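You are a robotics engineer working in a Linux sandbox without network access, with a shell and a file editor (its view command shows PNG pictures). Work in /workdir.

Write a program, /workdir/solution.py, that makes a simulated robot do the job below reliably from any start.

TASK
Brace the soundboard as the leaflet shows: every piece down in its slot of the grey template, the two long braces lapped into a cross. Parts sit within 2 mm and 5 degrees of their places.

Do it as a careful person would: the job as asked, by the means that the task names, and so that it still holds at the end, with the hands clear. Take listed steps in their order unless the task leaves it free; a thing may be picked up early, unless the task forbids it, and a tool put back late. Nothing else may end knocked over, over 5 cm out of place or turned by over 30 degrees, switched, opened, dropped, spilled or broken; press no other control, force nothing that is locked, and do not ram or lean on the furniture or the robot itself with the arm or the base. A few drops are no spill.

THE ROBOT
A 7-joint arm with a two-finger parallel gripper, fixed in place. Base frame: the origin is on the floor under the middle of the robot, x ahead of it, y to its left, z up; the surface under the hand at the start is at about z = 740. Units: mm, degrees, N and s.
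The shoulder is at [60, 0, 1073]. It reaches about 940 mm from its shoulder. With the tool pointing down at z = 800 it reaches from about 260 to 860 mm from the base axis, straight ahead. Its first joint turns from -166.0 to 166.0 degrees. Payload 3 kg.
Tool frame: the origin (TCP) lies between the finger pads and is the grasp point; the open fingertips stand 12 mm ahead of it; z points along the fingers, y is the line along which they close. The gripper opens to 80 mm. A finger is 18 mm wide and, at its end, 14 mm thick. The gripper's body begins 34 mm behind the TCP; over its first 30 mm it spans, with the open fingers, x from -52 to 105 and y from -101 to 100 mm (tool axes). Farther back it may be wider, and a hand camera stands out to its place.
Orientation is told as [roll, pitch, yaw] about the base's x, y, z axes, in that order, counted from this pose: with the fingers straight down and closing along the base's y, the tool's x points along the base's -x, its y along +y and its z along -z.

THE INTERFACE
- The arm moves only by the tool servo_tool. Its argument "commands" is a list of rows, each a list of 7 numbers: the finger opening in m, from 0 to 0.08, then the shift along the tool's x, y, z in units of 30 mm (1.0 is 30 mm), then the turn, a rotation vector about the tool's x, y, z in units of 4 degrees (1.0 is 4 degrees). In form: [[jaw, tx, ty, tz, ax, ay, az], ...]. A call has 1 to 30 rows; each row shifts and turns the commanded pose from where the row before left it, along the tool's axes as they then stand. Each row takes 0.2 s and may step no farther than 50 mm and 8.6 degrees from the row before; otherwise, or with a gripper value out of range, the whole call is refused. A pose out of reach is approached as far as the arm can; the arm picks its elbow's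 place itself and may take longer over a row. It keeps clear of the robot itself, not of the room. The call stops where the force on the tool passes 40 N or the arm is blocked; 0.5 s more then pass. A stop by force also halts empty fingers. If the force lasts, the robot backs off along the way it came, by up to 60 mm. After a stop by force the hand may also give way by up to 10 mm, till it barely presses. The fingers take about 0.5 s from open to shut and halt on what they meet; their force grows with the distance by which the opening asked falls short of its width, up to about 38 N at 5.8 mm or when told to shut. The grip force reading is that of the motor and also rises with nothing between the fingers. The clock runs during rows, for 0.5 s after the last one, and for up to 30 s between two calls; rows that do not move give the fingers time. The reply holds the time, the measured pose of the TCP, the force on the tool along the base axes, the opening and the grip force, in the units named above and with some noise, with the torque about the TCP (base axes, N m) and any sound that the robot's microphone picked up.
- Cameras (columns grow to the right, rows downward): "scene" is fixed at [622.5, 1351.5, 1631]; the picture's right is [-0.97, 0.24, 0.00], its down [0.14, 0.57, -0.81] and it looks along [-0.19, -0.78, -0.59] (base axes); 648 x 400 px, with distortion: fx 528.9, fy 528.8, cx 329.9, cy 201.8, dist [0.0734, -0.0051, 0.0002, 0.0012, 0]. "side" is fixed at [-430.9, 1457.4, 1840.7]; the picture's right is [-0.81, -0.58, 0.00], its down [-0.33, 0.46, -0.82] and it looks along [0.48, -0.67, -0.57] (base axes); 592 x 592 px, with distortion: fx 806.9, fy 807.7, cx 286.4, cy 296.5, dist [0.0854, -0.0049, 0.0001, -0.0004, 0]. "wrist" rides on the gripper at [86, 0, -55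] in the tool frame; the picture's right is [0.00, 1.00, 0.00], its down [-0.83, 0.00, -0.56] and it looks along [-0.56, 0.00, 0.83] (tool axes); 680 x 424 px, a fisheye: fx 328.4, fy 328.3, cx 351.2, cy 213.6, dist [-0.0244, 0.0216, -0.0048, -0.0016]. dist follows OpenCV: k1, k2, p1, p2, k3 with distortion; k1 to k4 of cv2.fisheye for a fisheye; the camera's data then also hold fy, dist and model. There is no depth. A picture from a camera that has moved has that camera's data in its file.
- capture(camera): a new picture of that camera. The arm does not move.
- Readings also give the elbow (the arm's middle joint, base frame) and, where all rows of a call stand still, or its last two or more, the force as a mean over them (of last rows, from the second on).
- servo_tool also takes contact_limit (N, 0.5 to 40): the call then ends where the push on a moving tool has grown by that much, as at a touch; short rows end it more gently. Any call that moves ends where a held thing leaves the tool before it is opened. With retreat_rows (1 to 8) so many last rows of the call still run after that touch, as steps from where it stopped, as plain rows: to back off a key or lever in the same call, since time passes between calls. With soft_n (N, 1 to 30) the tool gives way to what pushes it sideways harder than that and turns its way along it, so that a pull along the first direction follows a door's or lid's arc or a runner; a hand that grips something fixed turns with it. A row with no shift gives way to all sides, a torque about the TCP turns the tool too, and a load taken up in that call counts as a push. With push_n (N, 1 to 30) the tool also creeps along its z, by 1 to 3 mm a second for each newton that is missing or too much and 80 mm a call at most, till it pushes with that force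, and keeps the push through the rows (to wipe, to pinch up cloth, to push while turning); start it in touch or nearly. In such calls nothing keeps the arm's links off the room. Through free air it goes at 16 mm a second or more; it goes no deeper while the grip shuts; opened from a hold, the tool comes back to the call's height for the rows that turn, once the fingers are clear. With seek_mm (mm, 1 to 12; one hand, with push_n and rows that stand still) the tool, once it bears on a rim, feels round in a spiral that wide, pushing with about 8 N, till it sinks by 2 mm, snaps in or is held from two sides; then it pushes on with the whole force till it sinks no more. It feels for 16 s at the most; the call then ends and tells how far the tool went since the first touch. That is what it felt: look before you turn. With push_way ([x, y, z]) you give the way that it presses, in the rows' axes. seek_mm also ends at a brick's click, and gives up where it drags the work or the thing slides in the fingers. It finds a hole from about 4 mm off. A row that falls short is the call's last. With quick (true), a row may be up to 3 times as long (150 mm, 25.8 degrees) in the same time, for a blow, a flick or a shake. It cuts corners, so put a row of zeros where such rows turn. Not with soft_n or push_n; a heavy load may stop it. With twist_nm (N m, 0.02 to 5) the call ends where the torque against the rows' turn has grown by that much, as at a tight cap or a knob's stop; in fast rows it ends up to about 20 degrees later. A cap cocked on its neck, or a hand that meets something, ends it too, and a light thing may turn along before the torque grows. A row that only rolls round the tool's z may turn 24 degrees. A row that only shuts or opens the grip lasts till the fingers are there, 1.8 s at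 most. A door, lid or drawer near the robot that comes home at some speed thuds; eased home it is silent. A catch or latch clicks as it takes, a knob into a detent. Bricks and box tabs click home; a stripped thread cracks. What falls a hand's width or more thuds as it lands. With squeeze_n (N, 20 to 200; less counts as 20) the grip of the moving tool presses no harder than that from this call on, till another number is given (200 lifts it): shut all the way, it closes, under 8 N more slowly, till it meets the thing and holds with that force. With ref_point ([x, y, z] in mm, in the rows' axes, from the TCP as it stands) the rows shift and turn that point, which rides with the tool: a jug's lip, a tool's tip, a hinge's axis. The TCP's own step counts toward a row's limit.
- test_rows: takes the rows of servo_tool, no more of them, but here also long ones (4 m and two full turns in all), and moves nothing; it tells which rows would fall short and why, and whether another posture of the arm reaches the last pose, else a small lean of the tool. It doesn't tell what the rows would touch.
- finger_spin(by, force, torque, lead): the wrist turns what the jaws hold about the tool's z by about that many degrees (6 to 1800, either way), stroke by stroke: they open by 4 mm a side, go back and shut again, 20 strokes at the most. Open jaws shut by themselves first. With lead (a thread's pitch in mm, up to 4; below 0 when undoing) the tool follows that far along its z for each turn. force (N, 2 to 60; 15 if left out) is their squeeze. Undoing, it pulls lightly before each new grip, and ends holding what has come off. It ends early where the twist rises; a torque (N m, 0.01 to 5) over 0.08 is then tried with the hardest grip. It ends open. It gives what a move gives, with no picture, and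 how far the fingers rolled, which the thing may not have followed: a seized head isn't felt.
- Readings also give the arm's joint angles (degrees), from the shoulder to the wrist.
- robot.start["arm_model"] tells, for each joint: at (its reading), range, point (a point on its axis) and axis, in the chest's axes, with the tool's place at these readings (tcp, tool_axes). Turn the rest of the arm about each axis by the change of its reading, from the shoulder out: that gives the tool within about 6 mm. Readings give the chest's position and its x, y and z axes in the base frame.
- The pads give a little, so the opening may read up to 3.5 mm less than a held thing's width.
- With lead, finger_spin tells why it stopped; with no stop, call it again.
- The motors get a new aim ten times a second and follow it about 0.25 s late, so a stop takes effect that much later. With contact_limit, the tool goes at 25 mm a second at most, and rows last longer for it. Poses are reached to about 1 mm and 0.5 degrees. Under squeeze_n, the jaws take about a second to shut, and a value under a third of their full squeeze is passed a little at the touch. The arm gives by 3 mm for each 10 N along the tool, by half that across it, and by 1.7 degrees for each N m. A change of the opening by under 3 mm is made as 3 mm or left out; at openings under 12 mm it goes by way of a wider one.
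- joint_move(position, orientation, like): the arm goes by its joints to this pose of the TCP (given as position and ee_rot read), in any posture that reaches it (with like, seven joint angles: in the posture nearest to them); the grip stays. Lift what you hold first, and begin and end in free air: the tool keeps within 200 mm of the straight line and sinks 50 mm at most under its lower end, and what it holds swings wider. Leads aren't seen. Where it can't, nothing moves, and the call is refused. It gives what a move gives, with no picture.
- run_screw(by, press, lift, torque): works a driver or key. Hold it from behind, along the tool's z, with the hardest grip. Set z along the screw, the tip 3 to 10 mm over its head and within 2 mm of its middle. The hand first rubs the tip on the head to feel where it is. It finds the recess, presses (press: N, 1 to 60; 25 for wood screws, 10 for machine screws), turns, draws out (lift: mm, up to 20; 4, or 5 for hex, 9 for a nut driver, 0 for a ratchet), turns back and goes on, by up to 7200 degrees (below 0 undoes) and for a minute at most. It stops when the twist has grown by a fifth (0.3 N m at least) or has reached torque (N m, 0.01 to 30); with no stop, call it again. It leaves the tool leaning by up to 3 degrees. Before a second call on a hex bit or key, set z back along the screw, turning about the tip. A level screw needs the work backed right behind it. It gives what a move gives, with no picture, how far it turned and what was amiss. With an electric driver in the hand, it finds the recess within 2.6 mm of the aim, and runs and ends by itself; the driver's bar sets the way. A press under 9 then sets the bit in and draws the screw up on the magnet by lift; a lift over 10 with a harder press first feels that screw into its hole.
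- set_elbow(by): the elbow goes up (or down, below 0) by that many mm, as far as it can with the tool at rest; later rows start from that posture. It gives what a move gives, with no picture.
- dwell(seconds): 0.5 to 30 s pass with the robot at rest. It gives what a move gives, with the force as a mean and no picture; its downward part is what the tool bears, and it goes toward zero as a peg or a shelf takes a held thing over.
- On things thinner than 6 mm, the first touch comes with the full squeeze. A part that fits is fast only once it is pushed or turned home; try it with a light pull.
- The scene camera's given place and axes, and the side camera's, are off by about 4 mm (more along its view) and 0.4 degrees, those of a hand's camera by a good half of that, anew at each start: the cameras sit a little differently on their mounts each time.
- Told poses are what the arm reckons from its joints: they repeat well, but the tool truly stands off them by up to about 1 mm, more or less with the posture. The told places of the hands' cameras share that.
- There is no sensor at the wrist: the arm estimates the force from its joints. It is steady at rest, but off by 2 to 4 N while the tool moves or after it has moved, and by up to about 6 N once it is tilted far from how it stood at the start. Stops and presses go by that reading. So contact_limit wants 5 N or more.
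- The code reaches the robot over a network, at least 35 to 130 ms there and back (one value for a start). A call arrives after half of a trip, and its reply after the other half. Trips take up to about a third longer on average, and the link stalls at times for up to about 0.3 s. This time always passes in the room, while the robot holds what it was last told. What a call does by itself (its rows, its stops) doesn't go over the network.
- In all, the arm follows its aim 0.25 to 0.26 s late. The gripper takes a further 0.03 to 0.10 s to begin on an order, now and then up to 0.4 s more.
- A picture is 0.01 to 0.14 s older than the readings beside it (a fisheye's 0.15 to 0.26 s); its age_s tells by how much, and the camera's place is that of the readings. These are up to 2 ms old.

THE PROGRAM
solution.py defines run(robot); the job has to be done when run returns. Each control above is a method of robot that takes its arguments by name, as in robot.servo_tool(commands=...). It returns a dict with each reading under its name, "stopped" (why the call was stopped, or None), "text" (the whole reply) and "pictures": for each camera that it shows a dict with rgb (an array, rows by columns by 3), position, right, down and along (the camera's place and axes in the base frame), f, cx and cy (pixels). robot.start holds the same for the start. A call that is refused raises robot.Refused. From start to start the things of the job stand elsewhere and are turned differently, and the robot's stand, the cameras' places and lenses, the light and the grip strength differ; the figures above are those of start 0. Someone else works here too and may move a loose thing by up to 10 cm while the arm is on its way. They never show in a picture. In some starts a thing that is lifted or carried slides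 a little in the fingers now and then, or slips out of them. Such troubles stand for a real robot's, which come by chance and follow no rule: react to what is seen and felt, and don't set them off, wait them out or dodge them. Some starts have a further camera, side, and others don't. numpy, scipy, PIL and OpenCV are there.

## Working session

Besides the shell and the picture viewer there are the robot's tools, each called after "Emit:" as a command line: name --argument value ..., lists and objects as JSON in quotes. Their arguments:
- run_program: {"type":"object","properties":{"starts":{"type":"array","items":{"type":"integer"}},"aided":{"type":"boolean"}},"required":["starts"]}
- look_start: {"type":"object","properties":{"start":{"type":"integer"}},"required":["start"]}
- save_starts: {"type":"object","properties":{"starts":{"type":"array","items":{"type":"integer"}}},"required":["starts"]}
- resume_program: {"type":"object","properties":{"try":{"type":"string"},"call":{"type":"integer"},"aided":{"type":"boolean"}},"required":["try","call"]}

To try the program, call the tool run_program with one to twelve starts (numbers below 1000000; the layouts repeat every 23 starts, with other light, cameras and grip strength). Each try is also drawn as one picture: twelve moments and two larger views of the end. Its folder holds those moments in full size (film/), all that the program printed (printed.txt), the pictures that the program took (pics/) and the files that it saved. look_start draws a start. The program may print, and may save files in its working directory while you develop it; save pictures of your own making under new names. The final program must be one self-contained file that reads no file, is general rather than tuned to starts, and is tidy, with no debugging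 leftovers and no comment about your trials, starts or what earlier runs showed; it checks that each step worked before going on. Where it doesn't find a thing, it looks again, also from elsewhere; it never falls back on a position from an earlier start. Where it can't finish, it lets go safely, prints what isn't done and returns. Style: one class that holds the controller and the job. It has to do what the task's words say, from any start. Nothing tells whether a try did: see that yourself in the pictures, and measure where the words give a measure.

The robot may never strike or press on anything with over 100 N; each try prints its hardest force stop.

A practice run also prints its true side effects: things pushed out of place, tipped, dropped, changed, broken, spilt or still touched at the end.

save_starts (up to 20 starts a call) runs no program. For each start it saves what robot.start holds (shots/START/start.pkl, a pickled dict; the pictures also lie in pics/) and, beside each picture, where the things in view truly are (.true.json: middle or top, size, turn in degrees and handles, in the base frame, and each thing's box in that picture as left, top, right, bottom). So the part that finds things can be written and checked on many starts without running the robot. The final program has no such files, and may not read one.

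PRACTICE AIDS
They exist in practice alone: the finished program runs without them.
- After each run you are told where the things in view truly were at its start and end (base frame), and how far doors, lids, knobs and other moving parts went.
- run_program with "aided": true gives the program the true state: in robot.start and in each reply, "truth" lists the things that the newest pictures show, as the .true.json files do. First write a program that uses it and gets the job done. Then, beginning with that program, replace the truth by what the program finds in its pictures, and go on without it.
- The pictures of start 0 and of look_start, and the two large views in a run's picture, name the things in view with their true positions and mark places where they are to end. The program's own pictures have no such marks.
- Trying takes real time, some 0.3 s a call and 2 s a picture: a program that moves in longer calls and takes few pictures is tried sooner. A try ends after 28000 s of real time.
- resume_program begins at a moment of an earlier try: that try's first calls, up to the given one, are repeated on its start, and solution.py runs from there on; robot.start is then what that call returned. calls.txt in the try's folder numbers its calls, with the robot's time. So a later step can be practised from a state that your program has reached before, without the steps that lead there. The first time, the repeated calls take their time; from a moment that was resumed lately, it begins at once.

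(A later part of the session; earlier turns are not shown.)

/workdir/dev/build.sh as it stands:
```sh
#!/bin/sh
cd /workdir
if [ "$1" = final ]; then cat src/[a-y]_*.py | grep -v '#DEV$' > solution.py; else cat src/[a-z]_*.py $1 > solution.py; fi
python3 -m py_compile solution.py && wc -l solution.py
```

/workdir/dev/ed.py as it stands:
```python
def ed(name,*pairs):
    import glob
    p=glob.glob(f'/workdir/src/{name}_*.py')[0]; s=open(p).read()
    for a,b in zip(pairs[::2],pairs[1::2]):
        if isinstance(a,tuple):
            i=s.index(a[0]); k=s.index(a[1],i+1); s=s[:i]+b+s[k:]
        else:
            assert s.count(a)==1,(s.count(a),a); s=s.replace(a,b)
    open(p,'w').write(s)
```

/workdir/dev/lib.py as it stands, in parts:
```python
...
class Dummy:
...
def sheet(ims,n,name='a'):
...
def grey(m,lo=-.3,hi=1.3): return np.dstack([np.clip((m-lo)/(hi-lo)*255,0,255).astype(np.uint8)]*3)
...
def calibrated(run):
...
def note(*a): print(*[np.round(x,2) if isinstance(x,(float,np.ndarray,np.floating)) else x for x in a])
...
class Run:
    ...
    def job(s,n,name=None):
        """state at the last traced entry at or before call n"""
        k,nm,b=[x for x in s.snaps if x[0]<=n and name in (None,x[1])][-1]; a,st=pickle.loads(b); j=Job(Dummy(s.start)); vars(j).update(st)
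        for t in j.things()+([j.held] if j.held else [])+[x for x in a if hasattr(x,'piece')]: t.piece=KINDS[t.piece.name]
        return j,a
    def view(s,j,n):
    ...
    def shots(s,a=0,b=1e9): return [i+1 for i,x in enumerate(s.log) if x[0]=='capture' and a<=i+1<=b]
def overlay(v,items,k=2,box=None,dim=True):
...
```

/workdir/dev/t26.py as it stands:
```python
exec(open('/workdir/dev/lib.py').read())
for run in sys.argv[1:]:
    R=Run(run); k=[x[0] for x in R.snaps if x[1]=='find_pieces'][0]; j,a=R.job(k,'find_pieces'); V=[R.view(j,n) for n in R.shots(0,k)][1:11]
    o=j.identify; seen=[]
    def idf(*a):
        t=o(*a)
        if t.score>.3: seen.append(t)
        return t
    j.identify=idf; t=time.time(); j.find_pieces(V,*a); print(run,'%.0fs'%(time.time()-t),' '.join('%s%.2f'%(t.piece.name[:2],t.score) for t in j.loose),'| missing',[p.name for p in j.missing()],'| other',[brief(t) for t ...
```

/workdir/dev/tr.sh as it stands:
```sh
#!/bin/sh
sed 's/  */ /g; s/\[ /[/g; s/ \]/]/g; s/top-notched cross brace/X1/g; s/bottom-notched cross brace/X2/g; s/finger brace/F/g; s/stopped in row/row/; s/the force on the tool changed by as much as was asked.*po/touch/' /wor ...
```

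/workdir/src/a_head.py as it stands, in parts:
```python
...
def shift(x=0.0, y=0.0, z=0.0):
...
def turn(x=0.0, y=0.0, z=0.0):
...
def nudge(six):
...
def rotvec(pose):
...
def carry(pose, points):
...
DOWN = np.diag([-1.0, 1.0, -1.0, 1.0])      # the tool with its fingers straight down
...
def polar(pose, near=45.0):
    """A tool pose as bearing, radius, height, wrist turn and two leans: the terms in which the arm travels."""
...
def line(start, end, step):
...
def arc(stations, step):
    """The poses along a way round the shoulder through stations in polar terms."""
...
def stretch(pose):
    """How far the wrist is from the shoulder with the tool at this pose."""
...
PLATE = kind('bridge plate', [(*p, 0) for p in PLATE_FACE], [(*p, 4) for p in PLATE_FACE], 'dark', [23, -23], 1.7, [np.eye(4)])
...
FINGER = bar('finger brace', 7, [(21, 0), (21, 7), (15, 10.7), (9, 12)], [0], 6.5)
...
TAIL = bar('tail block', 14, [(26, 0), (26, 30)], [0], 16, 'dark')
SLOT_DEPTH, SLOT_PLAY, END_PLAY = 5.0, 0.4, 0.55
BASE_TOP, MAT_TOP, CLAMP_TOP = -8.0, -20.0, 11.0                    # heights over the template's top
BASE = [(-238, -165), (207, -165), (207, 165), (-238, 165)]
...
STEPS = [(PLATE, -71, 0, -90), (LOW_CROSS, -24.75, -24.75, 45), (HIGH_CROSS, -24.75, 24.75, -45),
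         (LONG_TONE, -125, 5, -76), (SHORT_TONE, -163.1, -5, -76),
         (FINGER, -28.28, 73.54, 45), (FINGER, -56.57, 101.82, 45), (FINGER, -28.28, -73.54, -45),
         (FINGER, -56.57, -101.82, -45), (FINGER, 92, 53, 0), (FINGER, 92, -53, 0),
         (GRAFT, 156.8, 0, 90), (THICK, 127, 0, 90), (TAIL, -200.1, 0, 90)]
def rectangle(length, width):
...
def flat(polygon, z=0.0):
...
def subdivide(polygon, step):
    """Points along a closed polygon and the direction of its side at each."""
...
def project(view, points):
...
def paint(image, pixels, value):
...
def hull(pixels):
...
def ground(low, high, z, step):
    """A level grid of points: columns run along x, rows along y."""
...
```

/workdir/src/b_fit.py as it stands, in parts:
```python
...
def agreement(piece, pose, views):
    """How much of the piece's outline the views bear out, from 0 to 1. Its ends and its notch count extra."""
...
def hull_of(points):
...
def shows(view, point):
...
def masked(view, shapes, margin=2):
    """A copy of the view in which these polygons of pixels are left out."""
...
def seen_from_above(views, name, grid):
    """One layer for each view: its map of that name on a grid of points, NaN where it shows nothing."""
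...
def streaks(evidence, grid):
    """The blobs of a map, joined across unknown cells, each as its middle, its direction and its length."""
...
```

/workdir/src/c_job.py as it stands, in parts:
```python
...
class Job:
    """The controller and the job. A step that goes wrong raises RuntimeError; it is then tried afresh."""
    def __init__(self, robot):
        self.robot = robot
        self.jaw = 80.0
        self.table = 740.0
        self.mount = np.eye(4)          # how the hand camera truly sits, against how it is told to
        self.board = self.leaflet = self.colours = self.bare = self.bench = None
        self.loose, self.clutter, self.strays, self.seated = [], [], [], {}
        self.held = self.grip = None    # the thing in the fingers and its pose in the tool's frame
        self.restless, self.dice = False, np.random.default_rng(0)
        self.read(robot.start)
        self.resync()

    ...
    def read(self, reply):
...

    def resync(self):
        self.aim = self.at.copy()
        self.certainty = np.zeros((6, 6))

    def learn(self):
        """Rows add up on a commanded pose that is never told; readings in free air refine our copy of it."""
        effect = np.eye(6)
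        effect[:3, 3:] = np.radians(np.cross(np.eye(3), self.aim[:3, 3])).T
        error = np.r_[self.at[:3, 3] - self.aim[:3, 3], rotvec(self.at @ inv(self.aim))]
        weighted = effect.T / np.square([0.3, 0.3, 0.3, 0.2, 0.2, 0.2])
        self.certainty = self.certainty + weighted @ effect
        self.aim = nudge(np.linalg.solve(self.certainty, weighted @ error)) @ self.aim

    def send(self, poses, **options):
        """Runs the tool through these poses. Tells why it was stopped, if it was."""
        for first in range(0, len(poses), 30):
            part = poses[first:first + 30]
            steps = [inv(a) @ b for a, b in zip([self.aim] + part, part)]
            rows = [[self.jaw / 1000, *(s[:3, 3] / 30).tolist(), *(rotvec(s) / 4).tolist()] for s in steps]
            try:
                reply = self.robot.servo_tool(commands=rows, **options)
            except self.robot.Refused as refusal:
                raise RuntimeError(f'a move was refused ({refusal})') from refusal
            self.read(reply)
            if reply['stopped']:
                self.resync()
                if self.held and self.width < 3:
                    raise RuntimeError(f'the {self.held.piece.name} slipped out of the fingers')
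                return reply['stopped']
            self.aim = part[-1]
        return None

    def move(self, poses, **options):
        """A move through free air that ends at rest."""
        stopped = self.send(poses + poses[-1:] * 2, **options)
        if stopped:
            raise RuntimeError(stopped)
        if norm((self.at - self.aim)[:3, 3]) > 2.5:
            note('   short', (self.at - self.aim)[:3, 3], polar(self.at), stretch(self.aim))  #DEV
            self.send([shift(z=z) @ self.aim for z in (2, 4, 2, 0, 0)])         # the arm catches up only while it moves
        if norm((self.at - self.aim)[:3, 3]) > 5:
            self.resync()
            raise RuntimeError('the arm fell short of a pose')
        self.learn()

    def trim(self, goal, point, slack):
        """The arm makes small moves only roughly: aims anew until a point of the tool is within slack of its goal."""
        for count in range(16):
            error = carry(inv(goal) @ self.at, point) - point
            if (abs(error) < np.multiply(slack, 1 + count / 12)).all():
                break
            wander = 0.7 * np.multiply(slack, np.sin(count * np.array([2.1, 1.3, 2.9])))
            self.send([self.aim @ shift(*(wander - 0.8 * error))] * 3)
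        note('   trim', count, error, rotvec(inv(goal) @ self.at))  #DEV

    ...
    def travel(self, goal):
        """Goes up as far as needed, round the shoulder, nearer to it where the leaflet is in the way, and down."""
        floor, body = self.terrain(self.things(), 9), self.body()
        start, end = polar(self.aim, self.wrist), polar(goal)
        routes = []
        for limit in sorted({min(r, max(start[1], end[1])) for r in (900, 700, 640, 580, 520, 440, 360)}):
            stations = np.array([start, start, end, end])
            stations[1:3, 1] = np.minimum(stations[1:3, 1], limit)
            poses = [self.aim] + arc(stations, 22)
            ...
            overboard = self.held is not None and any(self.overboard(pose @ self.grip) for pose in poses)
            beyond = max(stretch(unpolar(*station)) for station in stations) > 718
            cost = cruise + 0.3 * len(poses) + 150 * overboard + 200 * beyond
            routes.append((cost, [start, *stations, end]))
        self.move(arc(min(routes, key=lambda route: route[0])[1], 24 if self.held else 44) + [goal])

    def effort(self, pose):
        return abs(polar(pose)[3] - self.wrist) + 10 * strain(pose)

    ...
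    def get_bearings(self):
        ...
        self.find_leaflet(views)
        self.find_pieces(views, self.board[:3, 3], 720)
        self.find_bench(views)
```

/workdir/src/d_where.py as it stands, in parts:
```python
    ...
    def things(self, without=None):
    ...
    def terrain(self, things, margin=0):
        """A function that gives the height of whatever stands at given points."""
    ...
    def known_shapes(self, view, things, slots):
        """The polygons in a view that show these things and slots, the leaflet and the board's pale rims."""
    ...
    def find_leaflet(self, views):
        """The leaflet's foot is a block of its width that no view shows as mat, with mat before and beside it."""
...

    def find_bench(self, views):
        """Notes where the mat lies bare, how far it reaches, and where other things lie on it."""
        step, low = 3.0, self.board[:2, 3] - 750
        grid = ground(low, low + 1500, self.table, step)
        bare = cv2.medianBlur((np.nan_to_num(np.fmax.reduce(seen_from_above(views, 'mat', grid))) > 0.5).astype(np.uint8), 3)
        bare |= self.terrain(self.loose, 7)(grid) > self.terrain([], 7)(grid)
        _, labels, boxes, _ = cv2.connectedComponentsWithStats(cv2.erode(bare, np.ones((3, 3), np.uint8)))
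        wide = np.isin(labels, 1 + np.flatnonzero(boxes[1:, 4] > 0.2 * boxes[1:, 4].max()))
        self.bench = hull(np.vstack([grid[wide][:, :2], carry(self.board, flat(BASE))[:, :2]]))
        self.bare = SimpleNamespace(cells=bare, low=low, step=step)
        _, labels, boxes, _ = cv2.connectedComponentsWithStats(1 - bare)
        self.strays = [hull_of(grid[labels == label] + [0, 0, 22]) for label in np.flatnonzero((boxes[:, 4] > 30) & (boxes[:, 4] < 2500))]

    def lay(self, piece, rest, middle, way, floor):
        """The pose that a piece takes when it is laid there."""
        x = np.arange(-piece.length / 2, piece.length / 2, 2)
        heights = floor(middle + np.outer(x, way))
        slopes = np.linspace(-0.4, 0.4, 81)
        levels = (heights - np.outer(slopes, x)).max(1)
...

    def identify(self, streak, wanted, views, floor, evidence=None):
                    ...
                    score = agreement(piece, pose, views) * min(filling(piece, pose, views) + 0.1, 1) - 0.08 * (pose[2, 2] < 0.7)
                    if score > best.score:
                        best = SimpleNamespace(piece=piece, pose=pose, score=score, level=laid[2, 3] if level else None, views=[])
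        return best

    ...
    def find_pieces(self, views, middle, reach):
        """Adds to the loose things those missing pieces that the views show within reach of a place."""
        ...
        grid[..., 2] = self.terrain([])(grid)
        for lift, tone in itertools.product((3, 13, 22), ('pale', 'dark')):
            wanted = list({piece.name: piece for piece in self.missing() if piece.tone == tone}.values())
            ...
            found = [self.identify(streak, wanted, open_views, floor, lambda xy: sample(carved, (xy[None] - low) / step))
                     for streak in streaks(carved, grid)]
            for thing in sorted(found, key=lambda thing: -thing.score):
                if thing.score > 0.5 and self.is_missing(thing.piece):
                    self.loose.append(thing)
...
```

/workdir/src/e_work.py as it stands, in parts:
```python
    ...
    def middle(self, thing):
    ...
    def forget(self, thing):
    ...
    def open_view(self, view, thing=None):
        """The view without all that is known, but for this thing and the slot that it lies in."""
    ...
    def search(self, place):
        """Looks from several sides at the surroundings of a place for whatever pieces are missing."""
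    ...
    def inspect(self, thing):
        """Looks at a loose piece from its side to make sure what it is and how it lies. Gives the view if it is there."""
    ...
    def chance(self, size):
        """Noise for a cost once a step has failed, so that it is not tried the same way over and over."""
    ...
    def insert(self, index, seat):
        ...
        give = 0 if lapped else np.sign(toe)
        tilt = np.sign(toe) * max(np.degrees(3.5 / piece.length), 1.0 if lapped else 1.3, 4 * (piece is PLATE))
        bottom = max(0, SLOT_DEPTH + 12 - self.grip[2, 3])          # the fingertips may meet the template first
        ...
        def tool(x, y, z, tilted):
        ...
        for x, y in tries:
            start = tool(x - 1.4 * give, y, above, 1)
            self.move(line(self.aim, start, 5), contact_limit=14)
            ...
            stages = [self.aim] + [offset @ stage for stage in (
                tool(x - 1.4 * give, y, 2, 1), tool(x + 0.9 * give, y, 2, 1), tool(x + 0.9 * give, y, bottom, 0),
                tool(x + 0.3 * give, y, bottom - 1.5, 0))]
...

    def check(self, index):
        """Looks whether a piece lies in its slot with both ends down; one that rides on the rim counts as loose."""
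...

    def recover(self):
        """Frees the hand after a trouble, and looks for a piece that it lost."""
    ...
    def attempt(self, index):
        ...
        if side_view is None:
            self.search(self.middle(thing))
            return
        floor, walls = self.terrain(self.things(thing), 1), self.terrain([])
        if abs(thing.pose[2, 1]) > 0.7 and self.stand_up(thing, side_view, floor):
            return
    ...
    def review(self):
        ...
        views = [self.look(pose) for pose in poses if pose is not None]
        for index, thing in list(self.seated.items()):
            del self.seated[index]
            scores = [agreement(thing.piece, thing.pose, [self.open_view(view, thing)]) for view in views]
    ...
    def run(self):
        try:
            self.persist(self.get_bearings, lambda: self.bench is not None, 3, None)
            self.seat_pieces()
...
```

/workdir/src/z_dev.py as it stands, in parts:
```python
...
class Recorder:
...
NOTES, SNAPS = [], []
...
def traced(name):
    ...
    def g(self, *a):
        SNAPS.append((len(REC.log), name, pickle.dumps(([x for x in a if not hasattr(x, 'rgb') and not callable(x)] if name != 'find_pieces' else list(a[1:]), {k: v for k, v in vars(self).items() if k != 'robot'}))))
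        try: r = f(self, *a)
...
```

```bash
cd /workdir; dev/tr.sh 023_start0 | awk '$1>=72 && $1<=99'; cat > dev/t29.py <<'E'
exec(open('/workdir/dev/lib.py').read())
R=Run(sys.argv[1]); j=Job(Dummy(R.start)); aim=j.at.copy(); rows=0; k=0
for n,(nm,kw,r) in enumerate(R.log[:int(sys.argv[2])]):
    if nm!='servo_tool': continue
    j.read(r)
    for c in kw['commands']: aim=aim@shift(*np.array(c[1:4])*30)@turn(*np.array(c[4:])*4); rows+=1
    if r['stopped']: aim=j.at.copy(); print(n+1,'stop'); continue
    if not np.any(np.abs(kw['commands'][-1][1:])>1e-9):
        k+=1
        if k%7==0: print(n+1,rows,(j.at-aim)[:3,3],rotvec(j.at@inv(aim)),j.at[:3,3].round())
E
python3 dev/t29.py 023_start0 310
```

```text
72 lay_down (635.6 -129.3 740.0 179.6) -> None
75 side bridge plate(635.7 -129.6 740.3 179.6)0.67
75 inspect bridge plate(635.7 -129.6 740.3 179.6)0.67 -> .
78 along [-0.7 0.02 0.29] -0.34 0.77 dz 0.55
80 trim 0 [0.59 -0.6 -0.14] [0.1 0.3 0.14]
84 trim 3 [-0.49 0.71 -0.34] [0.1 0.3 0.14]
85 width 28.8 30.0 axis 1 [-13.07 568.54 754.2 12.17 -0.1 0.3]
86 pick bridge plate(636.4 -129.6 740.2 179.2)0.67 . . . -> None
89 in hand [0.4 -0.63 1.06] [-0.01 0.43 -0.12] 0.98
89 grip [-22.96 0.23 13.91] slot [0.06 -0.48 0.82] -0.11 0.92
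89 aim_at_slot 0 (405.4 284.7 755.0 179.6) -> (405.3 285.2 755.8 179.5)
92 trim 1 [-0.17 -0.12 0.25] [0.22 0.01 0.08]
93 tap 0 0 0.12 [1.1 0.2] [-0.04 -0. 0.24] [-2.4, -0.4, 7.9]
93 insert 0 (405.3 285.2 755.8 179.5) -> True
98 side bridge plate(402.6 284.9 758.1 179.4)0.65
98 inspect bridge plate(402.6 284.9 758.1 179.4)0.65 -> .
98 ends [2.19 3.93] [2.75 -0.2]
98 check 0 -> True
14 80 [-0.11  0.09 -0.22] [0.1  0.16 0.27] [ 362.  519. 1060.]
28 191 [-0.95 -0.06 -0.81] [-0.14  0.17  0.23] [405. 246. 788.]
30 stop
38 288 [-1.49  0.5  -0.77] [-0.07 -0.1  -0.12] [ 526. -154.  802.]
44 stop
48 392 [ 0.11  0.23 -0.4 ] [-0.1   0.01  0.1 ] [462. 259. 869.]
61 487 [-0.36  0.1  -1.18] [ 0.22 -0.12  0.23] [459. 224. 780.]
72 578 [ 0.21  0.52 -1.04] [0.12 0.07 0.13] [ 613. -129.  772.]
82 658 [-0.11 -0.34 -1.31] [-0.03  0.28 -0.05] [ 614. -130.  753.]
91 731 [-0.42 -0.17  0.08] [-0.16  0.06 -0.02] [383. 285. 780.]
101 817 [-1.44 -1.   -0.39] [-0.03 -0.12  0.06] [463. 502. 797.]
111 886 [-1.22 -0.68 -0.41] [-0.14 -0.14  0.04] [424. 194. 783.]
119 934 [-1.14 -0.51  0.12] [0.01 0.28 0.15] [426. 194. 804.]
130 1019 [-1.05 -0.95  0.15] [0.23 0.06 0.17] [355. -20. 774.]
139 1093 [-0.36 -0.77 -0.14] [ 0.11 -0.21  0.04] [479. 287. 785.]
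148 1167 [-0.44 -0.9  -0.42] [ 0.06  0.03 -0.28] [413. 600. 807.]
158 1232 [-0.29 -1.34  0.13] [-0.37  0.11  0.03] [401. 350. 795.]
166 1260 [-0.4  -0.95 -0.12] [ 0.1   0.19 -0.23] [403. 337. 783.]
177 1353 [-0.55 -1.01 -0.24] [-0.24  0.16 -0.04] [261. 583. 796.]
186 1420 [-1.05 -0.83 -0.68] [-0.24  0.2  -0.22] [400. 377. 782.]
197 1508 [-0.51 -0.92  0.18] [-0.09 -0.06 -0.32] [598. 508. 797.]
206 1578 [-1.18 -0.9   0.65] [-0.23 -0.07  0.05] [480. 241. 783.]
217 1677 [-0.32 -0.69 -0.42] [ 0.16 -0.23 -0.22] [357. 606. 796.]
226 1746 [-0.04 -1.4   1.09] [-0.02 -0.29  0.13] [508. 269. 783.]
234 1789 [-0.2  -1.23  0.93] [-0.18 -0.32 -0.25] [509. 269. 775.]
244 1872 [ 0.9  -1.39  1.18] [ 0.05  0.03 -0.21] [320. 718. 774.]
254 1940 [-1.3  -1.68  1.51] [ 0.04 -0.2  -0.36] [330. 240. 797.]
263 2031 [-2.59 -1.4   3.31] [-0.22 -0.1  -0.11] [ 428. -239.  796.]
272 2075 [-2.25 -1.13  3.21] [-0.26 -0.16 -0.18] [ 399. -245.  774.]
282 2150 [-0.89 -1.05  1.71] [ 0.06 -0.42 -0.17] [305. 271. 783.]
290 2215 [-0.58 -0.67  1.8 ] [-0.19 -0.27 -0.07] [304. 271. 809.]
300 2280 [-2.49 -1.42  3.76] [-0.16 -0.12 -0.09] [ 497. -229.  776.]
308 stop
309 2344 [-0.3 -0.1 -0.1] [-0.  -0.1  0. ] [463. 110. 798.]
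```

```bash
cd /workdir; cat > dev/t29.py <<'E'
exec(open('/workdir/dev/lib.py').read())
from scipy.optimize import least_squares
from scipy.linalg import expm
def screw(c):
    w=np.radians(c[4:]*4); M=np.zeros((4,4)); M[:3,:3]=np.cross(np.eye(3),w); M[:3,3]=c[1:4]*30; return expm(M)
for run,lo,hi in [('023_start0',44,307),('023_start14',175,585)]:
  R=Run(run); j=Job(Dummy(R.start))
  for name,f in [('exact',lambda c:shift(*c[1:4]*30)@turn(*c[4:]*4))]+[('round%d'%d,lambda c,d=d:shift(*c[1:4].round(d)*30)@turn(*c[4:].round(d)*4)) for d in (2,3,4)]+[('f32',lambda c:shift(*c[1:4].astype(np.float16).astype(float)*30)@turn(*c[4:].astype(np.float16).astype(float)*4))]:
    j.read(R.log[lo-1][2]); aim=j.at.copy(); A=[];B=[]
    for n,(nm,kw,r) in list(enumerate(R.log))[lo:hi]:
        if nm!='servo_tool': continue
        j.read(r)
        if r['stopped']: print(n+1,'stop'); break
        for c in kw['commands']: aim=aim@f(np.array(c))
        if not np.any(np.abs(kw['commands'][-1][1:])>1e-9): A.append(aim); B.append(j.at)
    A=np.array(A);B=np.array(B)
    res=least_squares(lambda x:((nudge(x)@A)[:,:3,3]-B[:,:3,3]).ravel(),np.zeros(6),loss='soft_l1')
    print(run,name,len(A),res.x,res.fun.reshape(-1,3).std(0), [round(float(np.abs(x).mean()),2) for x in np.array_split(res.fun,8)])
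E
python3 dev/t29.py
```

```text
023_start0 exact 191 [-6.86 -2.79  4.54 -0.19  0.4  -0.1 ] [0.73 0.59 1.15] [1.16, 0.73, 0.46, 0.38, 0.42, 0.48, 0.61, 0.89]
023_start0 round2 191 [-21.3  -18.9   21.74  -0.88   1.09   0.47] [4.27 1.98 4.34] [6.41, 2.98, 1.6, 1.09, 0.95, 1.42, 2.57, 3.41]
023_start0 round3 191 [-4.77 -3.72  2.76 -0.21  0.29 -0.06] [0.57 0.73 1.  ] [1.04, 0.75, 0.47, 0.35, 0.42, 0.46, 0.59, 0.83]
023_start0 round4 191 [-6.69 -2.59  4.32 -0.19  0.39 -0.11] [0.76 0.61 1.13] [1.19, 0.74, 0.46, 0.38, 0.41, 0.48, 0.62, 0.89]
023_start0 f32 191 [-7.02 -1.93  4.47 -0.19  0.39 -0.21] [0.93 0.67 1.15] [1.35, 0.82, 0.5, 0.41, 0.43, 0.49, 0.68, 0.88]
023_start14 exact 304 [ 0.07 -4.84  5.17 -0.17 -0.05  0.14] [0.74 1.26 2.04] [1.87, 1.63, 1.23, 0.66, 0.83, 0.87, 0.89, 1.45]
023_start14 round2 304 [ 26.02 -20.39  12.33  -0.7   -0.28   2.59] [4.64 7.27 8.18] [5.65, 7.12, 7.07, 6.01, 3.01, 4.47, 5.61, 6.51]
023_start14 round3 304 [-0.55 -5.25  4.86 -0.16 -0.03  0.17] [1.06 1.47 2.22] [2.14, 1.98, 1.5, 0.76, 0.97, 1.01, 0.9, 1.81]
023_start14 round4 304 [-0.1  -4.74  5.23 -0.17 -0.04  0.12] [0.74 1.24 2.07] [1.84, 1.63, 1.26, 0.69, 0.84, 0.89, 0.92, 1.46]
023_start14 f32 304 [ 0.37 -5.04  4.87 -0.15 -0.08  0.18] [0.99 1.36 2.05] [2.09, 1.68, 1.34, 0.67, 0.96, 0.91, 0.88, 1.63]
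```

```bash
cd /workdir; dev/tr.sh 023_start14 | grep -v "short \[" | awk '($1>=35 && $1<=62)||($1>=150 && $1<=192)||($1>=354 && $1<=440)' | grep -v -E "inspect|find_pieces"; python3 - <<'E'
exec(open('/workdir/dev/lib.py').read())
R=Run('023_start14'); j,a=R.job(90)
for n in range(34,45):
    nm,kw,r=R.log[n-1]
    if 'ee_rot' in r: j.read(r); print(n,nm,len(kw.get('commands',[])),polar(j.at),round(stretch(j.at)),r['joint angles'],r['clock'])
print([(q['range']) for q in R.start['arm_model']['joints']] if 'joints' in R.start['arm_model'] else R.start['arm_model'])
seen={}
for n in R.shots():
    for t in R.log[n-1][2]['truth']:
        if t['name'] in('long tone bar',) and n<200 or 'finger' in t['name'] and t['centre'][2]<750:
            k=(t['name'][:4],*t['centre'])
            if k not in seen: seen[k]=1; print(n,k,t['yaw'],t['tilt'],end='; ')
E
```

```text
37 side bridge plate(937.3 71.4 750.3 -135.6)0.82
37 any_grasp bridge plate(937.3 71.4 750.3 -135.6)0.82 . -> .
39 attempt TROUBLE the arm fell short of a pose
41 recover -> None
43 side bridge plate(937.1 71.4 750.3 -135.6)0.83
43 any_grasp bridge plate(937.1 71.4 750.3 -135.6)0.83 . -> .
46 along [-1.12 0.19 0.11] 0.03 0.93 dz -0.37
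49 trim 1 [-0.57 0.38 -0.35] [-0.15 -0.11 -2.24]
53 trim 3 [-0.67 0.35 0.31] [-0.15 -0.11 -2.24]
54 width 28.9 30.0 axis 1 [2.83 847.63 762.1 43.87 -0.84 -25.1]
55 pick bridge plate(938.1 72.0 750.7 -135.6)0.83 . . . -> None
61 lay_down (769.8 -119.9 743.1 -119.6) -> None
154 side X2(522.6 296.7 755.0 -90.0)0.95
154 ends [0.2 0.1] [-0.03 -0.23]
154 check 2 -> True
156 side long tone bar(419.8 521.4 739.8 41.1)0.86
156 any_grasp long tone bar(419.8 521.4 739.8 41.1)0.86 . -> .
158 along [0.14 0.09 0.19] -0.07 0.95 dz 0.16
160 trim 0 [-0.77 -0.39 -1.91] [-0.21 -0.2 0.22]
161 stop: row 7: touchs z=764.3 w=12.5 [-0.5, 0.9, 0.9]
161 attempt TROUBLE the fingers met something on the way to the long tone bar
163 recover -> None
165 side long tone bar(419.7 521.0 739.8 41.1)0.89
165 any_grasp long tone bar(419.7 521.0 739.8 41.1)0.89 . -> .
167 along [0.09 0.51 0.75] -0.06 0.98 dz 0.72
169 trim 0 [-0.23 0.1 0.05] [-0.21 0.1 -0.07]
170 stop: row 6: touchs z=764.2 w=12.7 [-0.2, 0.2, -0.1]
170 attempt TROUBLE the fingers met something on the way to the long tone bar
172 recover -> None
174 side long tone bar(419.6 521.1 739.8 41.1)0.85
174 any_grasp long tone bar(419.6 521.1 739.8 41.1)0.85 . -> .
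177 along [-0.35 0.18 0.28] -0.09 0.97 dz 0.29
179 trim 0 [-0.28 -0.17 0.23] [-0.18 0.21 -0.08]
182 trim 2 [-0.33 -0.91 0.3] [0.04 0.21 -0.28]
183 width 6.1 7.0 axis 1 [56.24 594.11 753.2 164.57 -0.1 5.2]
184 pick long tone bar(419.2 521.0 739.9 41.0)0.85 . . . -> None
189 lay_down (397.4 543.4 739.8 41.0) -> None
191 side long tone bar(397.7 544.7 739.8 40.8)0.88
356 side 0
364 missing ['F']
392 missing []
396 side 0
408 missing ['F']
436 missing []
439 side F(284.4 232.4 739.7 47.1)0.70
34 servo_tool 8 [ 32.84 524.28 794.4  192.36  -0.    -0.1 ] 442 [0.1, 29.9, 29.4, 129.9, -32.4, 27.3, -169.6] 71.4
35 servo_tool 30 [  6.37 841.8  799.1  126.37 -16.05  12.26] 696 [2.7, 68.8, 6.4, 55.7, -9.3, 35.8, -122.2] 82.9
36 servo_tool 4 [  6.37 841.8  799.2  126.37 -16.05  12.26] 696 [2.7, 68.7, 6.4, 55.7, -9.3, 35.7, -122.2] 84.3
38 servo_tool 28 [  4.82 837.06 798.7   97.15 -10.49  -2.51] 719 [2.7, 82.2, 5.0, 26.9, -0.9, 60.9, -98.7] 87.4
39 servo_tool 5 [  4.84 836.78 799.1   97.13 -10.59  -2.51] 719 [2.5, 80.1, 4.9, 30.8, -0.9, 59.1, -98.7] 88.9
40 servo_tool 3 [  4.84 836.68 798.7   97.13 -10.59  -2.51] 719 [2.5, 80.1, 4.9, 30.8, -0.9, 59.1, -98.7] 90.1
41 servo_tool 7 [  4.81 836.95 828.5   97.26 -10.59  -2.51] 716 [2.1, 74.1, 5.1, 37.6, -0.9, 58.4, -98.5] 92.1
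42 servo_tool 13 [  6.31 841.6  798.   127.88 -15.25  12.55] 698 [2.5, 69.2, 6.7, 54.9, -9.9, 36.6, -123.4] 95.3
44 servo_tool 26 [  2.21 833.82 798.2   46.58  -2.16 -24.71] 696 [-6.7, 68.9, 11.9, 56.0, 11.2, 39.1, -60.5] 101.6
{'at': [75.8, 0.22, 1.33, 122.91, 0.0, 56.9, 77.12], 'range': [[-164.0, 164.0], [-99.0, 99.0], [-164.0, 164.0], [6.0, 174.0], [-164.0, 164.0], [-33.0, 179.0], [-209.0, 119.0]], 'point': [[60.0, 0.0, 0.0], [60.0, 0.0, 0.0], [60.3, 1.2, 316.0], [78.7, 81.6, 315.7], [160.4, 439.1, 174.9], [160.4, 439.1, 174.9], [179.9, 524.8, 67.9]], 'axis': [[0.0, 0.0, 1.0], [-0.9694, 0.2454, 0.0], [0.0009, 0.0037, 1.0], [-0.9749, 0.2228, 0.0001], [0.1865, 0.8164, -0.5465], [-0.9749, 0.2228, 0.0001], [-0.0001, -0.0004, -1.0]], 'slides': [False, False, False, False, False, False, False], 'tcp': [179.9, 524.8, -32.1], 'tool_axes': [[-1.0, -0.0002, 0.0001], [-0.0002, 1.0, -0.0004], [-0.0001, -0.0004, -1.0]]}
1 ('long', 420.0, 521.0, 747.0) -139.0 0; 1 ('fing', 284.0, 232.0, 746.0) -133.0 0; 1 ('fing', 153.0, 469.0, 746.0) -68.0 0; 1 ('fing', 199.0, 434.0, 746.0) 18.0 0; 1 ('fing', 849.0, 17.0, 746.0) -65.0 0; 1 ('fing', 727.0, 40.0, 746.0) -85.0 0; 1 ('fing', 603.0, -65.0, 746.0) 140.0 0; 191 ('long', 398.0, 545.0, 747.0) -139.0 0; 
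```

```bash
cd /workdir; python3 dev/t26.py 023_start14; cat > dev/t27.py <<'E'
exec(open('/workdir/dev/lib.py').read())
R=Run('023_start14'); k=[x[0] for x in R.snaps if x[1]=='find_pieces'][0]; j,a=R.job(k,'find_pieces'); V=[R.view(j,n) for n in R.shots(0,k)][1:11]
ims=[]
for xy,yaw,P in [((284.4,232.4),47.1,FINGER),((227,615),12,TAIL)]:
    pose=shift(*xy,740)@turn(z=yaw)
    for v in sorted((v for v in V if shows(v,pose[:3,3])),key=lambda v:norm(v.pose[:2,3]-xy))[:4]:
        v=j.open_view(v); u,w=project(v,pose[:3,3]).astype(int); u=np.clip(u,50,630); w=np.clip(w,40,380); box=(u-50,w-40,u+50,w+40)
        ims.append(overlay(v,[],3,box)); print(round(agreement(P,pose,[v]),2),end=' ')
j,a=R.job(157); v=R.view(j,158); b=subdivide(flat(BASE,BASE_TOP),1.5)[0]
im=overlay(v,[(carry(j.board,b),(255,0,0))],2,(40,100,640,400))
cv2.imwrite('/workdir/view/a.png',np.vstack([np.hstack(ims[:4]),np.hstack(ims[4:]),im])[...,::-1])
E
python3 dev/t27.py
```

```text
023_start14 4s th0.92 sh0.92 fi0.92 fi0.92 lo0.92 ne0.91 fi0.89 fi0.88 bo0.87 to0.87 fi0.86 fi0.50 ta0.81 br0.68 | missing [] | other ['short tone bar[945.46  63.04 740.02] 42.2 0.44', 'bottom-notched cross brace[491.75 865.06 739.63] -36.7 0.53']
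0.96 0.93 0.86 0.77 0.71 0.83 0.84 Traceback (most recent call last):
  File "/workdir/dev/t27.py", line 11, in <module>
    cv2.imwrite('/workdir/view/a.png',np.vstack([np.hstack(ims[:4]),np.hstack(ims[4:]),im])[...,::-1])
                                      ~~~~~~~~~^^^^^^^^^^^^^^^^^^^^^^^^^^^^^^^^^^^^^^^^^^^^
    return _nx.concatenate(arrs, 0, dtype=dtype, casting=casting)
           ~~~~~~~~~~~~~~~^^^^^^^^^^^^^^^^^^^^^^^^^^^^^^^^^^^^^^^
ValueError: all the input array dimensions except for the concatenation axis must match exactly, but along dimension 1, the array at index 0 has size 1200 and the array at index 1 has size 900
```

View /workdir/view/a.png

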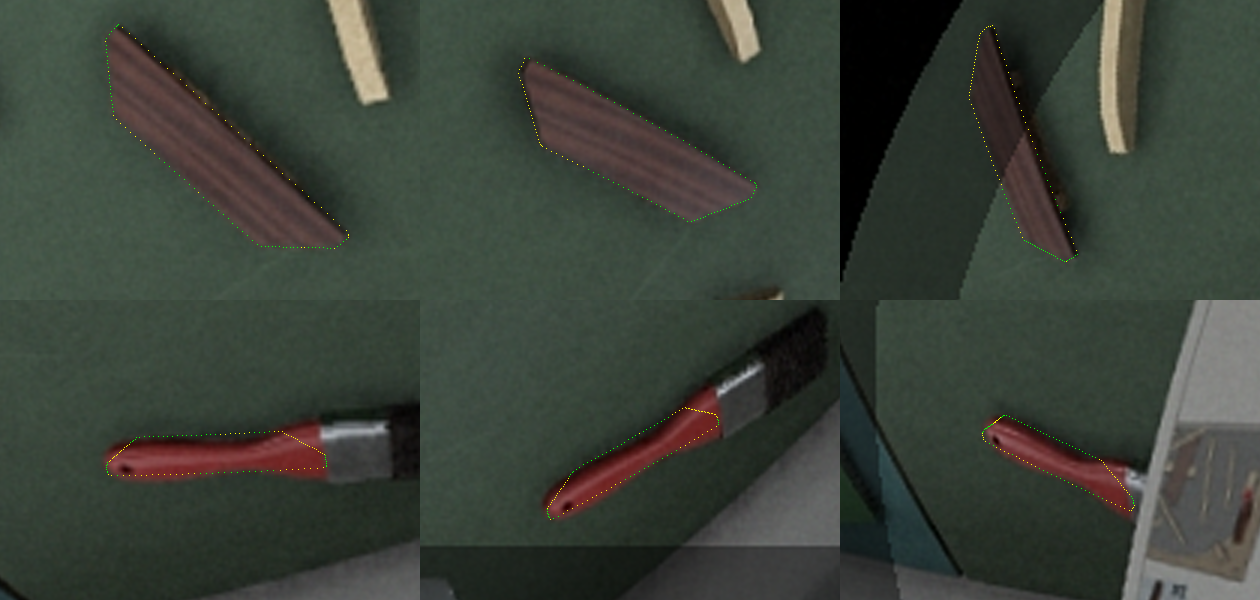

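```bash
cd /workdir; cat > dev/t27.py <<'E'
exec(open('/workdir/dev/lib.py').read())
R=Run('023_start14'); k=[x[0] for x in R.snaps if x[1]=='find_pieces'][0]; j,a=R.job(k,'find_pieces'); V=[R.view(j,n) for n in R.shots(0,k)][1:11]
xy=np.array((284.4,232.4)); grid=ground(xy-60,xy+60,0,2.); grid[...,2]=j.terrain([])(grid)
O=[masked(v,j.known_shapes(v,[],range(14))) for v in V]; L=seen_from_above(O,'pale',grid+[0,0,3]); c=np.fmin.reduce(L)
print(list(streaks(c,grid)))
ims=[]
for l in list(L)+[c]:
    if np.isfinite(l[30,30]): g=grey(np.nan_to_num(l)); g[np.isnan(l)]=(0,0,120); ims.append(cv2.resize(g,(200,200),interpolation=0))
while len(ims)<6: ims.append(0*ims[0])
j,a=R.job(157); v=R.view(j,158); b=subdivide(flat(BASE,BASE_TOP),1.5)[0]
im=overlay(v,[(carry(j.board,b),(255,0,0))],2,(40,100,640,400))
cv2.imwrite('/workdir/view/a.png',np.vstack([np.hstack(ims[-6:]),im])[...,::-1])
E
python3 dev/t27.py
```

```text
[(array([255.02, 202.33]), array([ 0.73, -0.68]), np.float64(112.22067088332088))]
```

View /workdir/view/a.png

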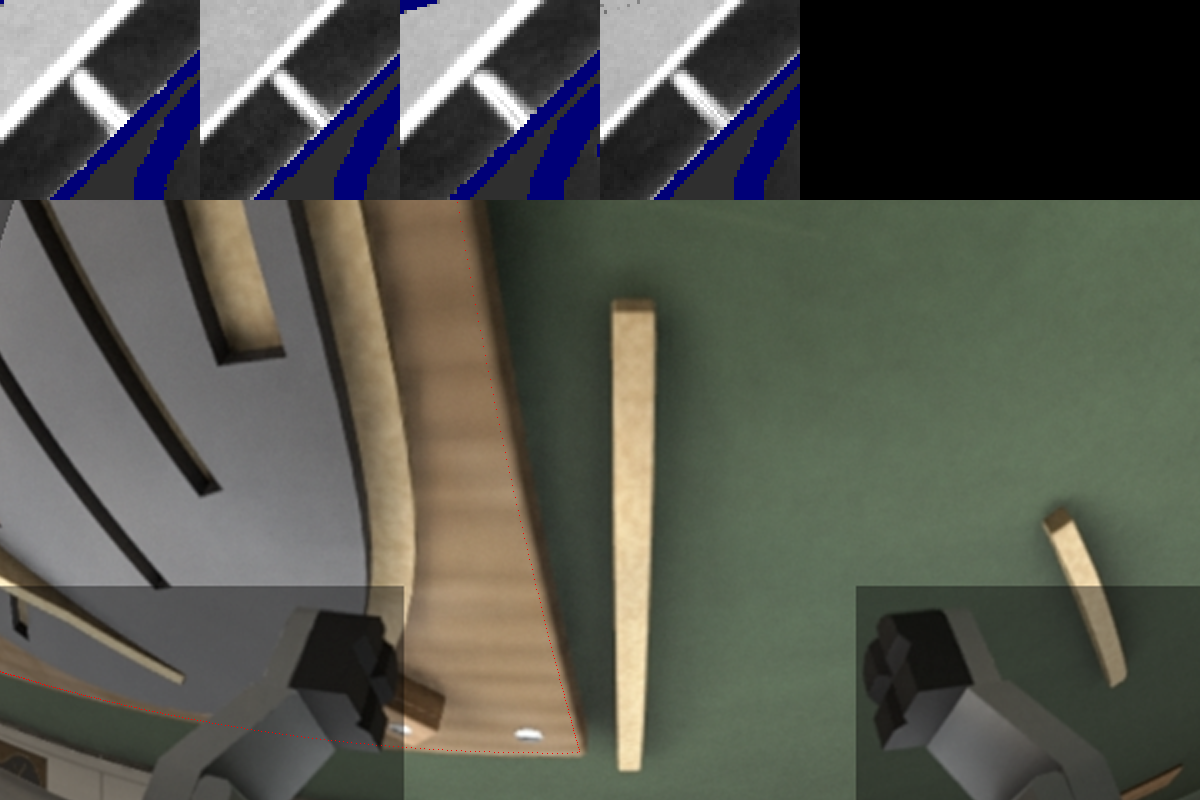

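```bash
cd /workdir/dev; python3 - <<'E'
from ed import ed
ed('c',("    def resync(self):","    def send("),'''    def resync(self):
        self.aim, self.doubt = self.at.copy(), np.eye(6) * 1e3

    def learn(self):
        """Rows add up on a commanded pose that is never told; readings in free air refine our copy of it.

        Tells whether the reading was near enough to that pose to be trusted.
        """
        effect = np.eye(6)
        effect[:3, 3:] = np.radians(np.cross(np.eye(3), self.aim[:3, 3])).T
        error = np.r_[self.at[:3, 3] - self.aim[:3, 3], rotvec(self.at @ inv(self.aim))]
        doubt = effect @ self.doubt @ effect.T + np.diag(np.square([0.05] * 3 + [0.03] * 3))
        weight = inv(doubt + np.diag(np.square([0.35] * 3 + [0.2] * 3)))
        if error @ weight @ error > 80 or norm(error[:3]) > 10:
            note('   short', error, polar(self.at), stretch(self.aim))  #DEV
            return False
        self.aim = nudge(inv(effect) @ doubt @ weight @ error) @ self.aim
        self.doubt = inv(effect) @ (doubt - doubt @ weight @ doubt) @ inv(effect).T
        return True

''',
("        if norm((self.at - self.aim)[:3, 3]) > 2.5:","    def trim("),'''        if not self.learn():
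            self.send([shift(z=z) @ self.aim for z in (2, 4, 2, 0, 0, 0)])      # the arm catches up only while it moves
            if not self.learn():
                self.resync()
                raise RuntimeError('the arm fell short of a pose')

''',
("            beyond = max(","    def effort("),'''            poses = arc([start, *stations, end], 24 if self.held else 44) + [goal]
            beyond = max(map(stretch, poses)) > max(712, stretch(self.aim) + 1, stretch(goal) + 1)
            routes.append((cruise + 0.012 * way * len(poses) + 150 * overboard + 200 * beyond, poses))
        self.move(min(routes, key=lambda route: route[0])[1])

''',
"24 if self.held else 44) + [goal]","step) + [goal]","0.012 * way * len","0.012 * step * len",
"        routes = []\n","        routes, step = [], 24 if self.held else 44\n",
"for r in (900, 700, 640","for r in (900, 780, 700, 640",
"""        self.find_pieces(views, self.board[:3, 3], 720)
        self.find_bench(views)
""","""        self.find_bench(views)
        self.find_pieces(views, self.board[:3, 3], 720)
        self.find_strays()
""",
"self.loose, self.clutter, self.strays, self.seated = [], [], [], {}","self.loose, self.clutter, self.strays, self.refuted, self.seated = [], [], [], [], {}")
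ed('d',("    def find_bench(","    def lay("),'''    def find_bench(self, views):
        """Notes where the mat lies bare and how far it reaches."""
        step, low = 3.0, self.board[:2, 3] - 750
        grid = ground(low, low + 1500, self.table, step)
        bare = cv2.medianBlur((np.nan_to_num(np.fmax.reduce(seen_from_above(views, 'mat', grid))) > 0.5).astype(np.uint8), 3)
        _, labels, boxes, _ = cv2.connectedComponentsWithStats(cv2.erode(bare, np.ones((3, 3), np.uint8)))
        wide = np.isin(labels, 1 + np.flatnonzero(boxes[1:, 4] > 0.1 * boxes[1:, 4].max()))
        self.bench = hull(np.vstack([grid[wide][:, :2], carry(self.board, flat(BASE))[:, :2]]))
        self.bare = SimpleNamespace(cells=bare, grid=grid, low=low, step=step)

    def find_strays(self):
        """Notes the things on the mat that are no pieces."""
        grid = self.bare.grid
        self.bare.cells |= self.terrain(self.loose, 7)(grid) > self.terrain([], 7)(grid)
        _, labels, boxes, _ = cv2.connectedComponentsWithStats(1 - self.bare.cells)
        self.strays = [hull_of(grid[labels == label] + [0, 0, 22]) for label in np.flatnonzero((boxes[:, 4] > 30) & (boxes[:, 4] < 2500))]

''',
"        for lift, tone in itertools.product((3, 13, 22), ('pale', 'dark')):","""        on_mat = np.zeros(grid.shape[:2], np.uint8)
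        paint(on_mat, (self.bench - low) / step, 1)
        for tone, lift in itertools.product(('dark', 'pale'), (3, 13, 22)):""",
"for streak in streaks(carved, grid)]","for streak in streaks(np.where(on_mat, carved, np.nan), grid)]",
"thing.score > 0.5 and","thing.score > 0.53 and",
"""                    if score > best.score:
                        best = SimpleNamespace(piece=piece, pose=pose, score=score, level=laid""","""                    if not close:
                        score -= 0.1 * sum(norm(place[:2] - pose[:2, 3]) < 12 for place in self.refuted)
                    if score > best.score:
                        best = SimpleNamespace(piece=piece, pose=pose, score=score, level=laid""")
ed('e',"""            self.search(self.middle(thing))
            return
""","""            self.refuted.append(self.middle(thing))
            self.search(self.middle(thing))
            return
""",
("    def check(self","    def recover("),'''    def rub_home(self, thing):
        """Presses both ends of the plate with the open fingertips, and rubs it into its slot if it rides on the rim.

        Tells whether the fingertips then rest on the template.
        """
        slot = self.slot(0)
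        level = min((slot @ shift(z=SLOT_DEPTH + 12) @ turn(z=yaw) @ DOWN for yaw in (90, -90)), key=self.effort)
        pressed = shift(z=-1.5) @ level
        self.travel(shift(z=16) @ level)
        self.send(line(self.aim, pressed, 2.5) + [pressed] * 2)
        note('   pressed', self.at[2, 3] - level[2, 3], REC.log[-1][2]['force'])  #DEV
        if self.at[2, 3] > level[2, 3] + 1.5:
            home = shift(*(slot - thing.pose)[:2, 3]) @ pressed
            spiral = [shift(angle / 5 * np.cos(angle), angle / 5 * np.sin(angle)) @ home for angle in np.arange(0, 19, 0.5)]
            self.send(line(pressed, home, 1) + spiral + line(spiral[-1], pressed, 1))
            note('   rubbed', self.at[2, 3] - level[2, 3], REC.log[-1][2]['force'])  #DEV
        flush = self.at[2, 3] < level[2, 3] + 1.5
        self.move(line(self.aim, shift(z=20) @ self.aim, 6))
        return flush

    def check(self, index):
        """Looks whether a piece lies in its slot with both ends down; one that rides on the rim counts as loose."""
        piece, slot = STEPS[index][0], self.slot(index)
        self.seated.pop(index, None)
        thing = SimpleNamespace(piece=piece, pose=slot, views=[])
        self.loose.append(thing)
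        if self.inspect(thing):
            ends = carry(inv(slot) @ thing.pose, rectangle(piece.length, 0))[:, 2]
            note('   ends', ends[:2], (inv(slot) @ thing.pose)[:2, 3])  #DEV
            if self.rub_home(thing) if piece is PLATE else ends.max() < 2.5 and norm((thing.pose - slot)[:2, 3]) < 1.9:
                self.forget(thing)
                self.seated[index] = SimpleNamespace(piece=piece, pose=slot)
        return index in self.seated

''',
"tool(x - 1.4 * give, y, above, 1)","tool(x - back, y, above, 1)","tool(x - 1.4 * give, y, 2, 1)","tool(x - back, y, 2, 1)",
"        tilt = np.sign(toe)","        back = give * (2.4 if piece is PLATE else 1.4)\n        tilt = np.sign(toe)",
"for index, thing in list(self.seated.items()):\n","for index, thing in sorted(self.seated.items())[1:]:          # the sunken plate cannot have been dislodged\n",
"""        floor, walls = self.terrain(self.things(thing), 1), self.terrain([])
""","""        floor, walls = self.terrain(self.things(thing), 1 if self.chance(1) > 0.5 else 2.4), self.terrain([])
""",
"self.bench is not None, 3","self.strays is not None, 3")
ed('c',"self.loose, self.clutter, self.strays, self.refuted, self.seated = [], [], [], [], {}","self.loose, self.clutter, self.strays, self.refuted, self.seated = [], [], [], [], {}")
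ed('e',"self.strays is not None, 3","self.bench is not None, 3")
s=open('../src/z_dev.py').read()
s=s.replace("{k: v for k, v in vars(self).items() if k != 'robot'}","{k: v for k, v in vars(self).items() if k != 'robot' and (k != 'bare' or len(SNAPS) < 7)}")
s=s.replace("vars(j).update(st)","vars(j).update(st); j.bare = pickle.loads(snaps[6][2])[1]['bare']")
open('../src/z_dev.py','w').write(s)
s=open('lib.py').read()
s=s.replace("j=Job(Dummy(s.start)); vars(j).update(st)","j=Job(Dummy(s.start)); vars(j).update(st)\n        if 'bare' not in st: j.bare=pickle.loads(s.snaps[6][2])[1]['bare']")
open('lib.py','w').write(s)
E
cd ..; sed -i 's/    o=j.identify; seen=\[\]/    j.find_bench(V); o=j.identify; seen=[]/' dev/t26.py; dev/build.sh; python3 dev/t26.py 023_start14 023_start0 021_start8; sed -i 's/    t=time.time(); j.find_pieces/    j.find_bench(V[1:11]); t=time.time(); j.find_pieces/' dev/t9.py;  python3 dev/t9.py 6| grep -E "missing|WRONG"; cat dev/t14.py
```

```text
1517 solution.py
023_start14 4s ta0.86 br0.68 fi0.93 th0.92 sh0.92 fi0.92 fi0.92 lo0.92 ne0.91 fi0.89 fi0.88 bo0.87 to0.87 fi0.86 | missing [] | other ['bottom-notched cross brace[491.78 865.05 739.63] -36.7 0.53']
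023_start0 7s ta0.81 br0.71 lo0.93 sh0.93 to0.91 fi0.91 fi0.88 fi0.85 th0.85 fi0.84 ne0.84 fi0.83 bo0.82 fi0.79 | missing [] | other ['bridge plate[ 786.92 -276.54  750.82] -104.4 0.42', 'long tone bar[ 831.61   29.8  1008.59] 88.1 0.33', 'long tone bar[ 831.65   28.93 1008.47] 90.7 0.34', 'long tone bar[569.98  82.98 740.  ] 89.8 0.33', 'thick cross bar[821.92 610.81 740.14] 102.0 0.61']
021_start8 5s ta0.89 br0.69 lo0.95 th0.92 fi0.92 fi0.92 sh0.89 fi0.88 bo0.88 fi0.88 fi0.87 ne0.86 to0.85 fi0.83 | missing [] | other ['bottom-notched cross brace[911.52 465.12 740.17] -81.9 0.47']
   missing []
   missing []
   missing []
   missing []
   missing []
   missing ['bottom-notched cross brace']
exec(open('dev/lib.py').read())
for i in (map(int,sys.argv[1].split(',')) if sys.argv[1:] else range(23)):
    j=layout(i); walls=j.terrain([]); out=[]
    order=[s[0] for s in STEPS]
    for th in sorted(j.loose,key=lambda t:[p is t.piece for p in order].index(True)):
        idx=[p is th.piece for p in order].index(True); floor=j.terrain(j.things(th),1.0)
        if j.vantage(j.middle(th),[heading(th.pose)+90,heading(th.pose)-90],42+th.piece.length/9) is None: out.append('NOVIEW '+th.piece.name)
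        if j.usual_grasp(idx,th.pose,floor,walls) is None:
            r=polar(th.pose@DOWN)[1]; t=time.time()
            try:
                G=j.any_grasp(th,floor); g=inv(th.pose)@G.tool; bite=min(12-f[:,2].min() for f in between_jaws(th.piece,inv(g),G.axis))
                out.append('%s r%.0f a%d x%.0f b%.1f (%.0f %.0f)'%(th.piece.name[:6],r,G.axis,g[0,3],bite,*np.degrees(np.arcsin(G.tool[2,1::-1])))+(' %.0fs'%(time.time()-t))*(time.time()-t>3))
            except RuntimeError: out.append('FAIL %s r%.0f'%(th.piece.name,r))
        j.forget(th)
    print(i,'; '.join(out))
```

```bash
cd /workdir; cat > dev/t27.py <<'E'
exec(open('/workdir/dev/lib.py').read())
ims=[]
for run in ['009_start19','009_start14']:
    j,V,T=calibrated(run); V=V[1:11]; j.find_leaflet(V); j.find_bench(V); print([(t['centre'],t['yaw']) for t in T if 'bottom' in t['name']])
    low=j.bare.low; grid=ground(low,low+1500,0,2.5); grid[...,2]=j.terrain([])(grid)
    O=[masked(v,j.known_shapes(v,[],range(14))) for v in V]; c=np.fmin.reduce(seen_from_above(O,'pale',grid+[0,0,3]))
    g=grey(np.nan_to_num(c)); g[np.isnan(c)]=(0,0,120); cv2.polylines(g,[((j.bench-low)/2.5).astype(np.int32)],True,(255,0,0)); ims.append(g)
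sheet(ims,2)
E
python3 dev/t27.py
```

```text
   leaflet 0.46 [642.65 506.89] -46.0
[([687.0, 124.0, 748.0], 56.0)]
   leaflet 0.45 [732.8  411.49] -44.0
[([707.0, 108.0, 748.0], 43.0)]
```

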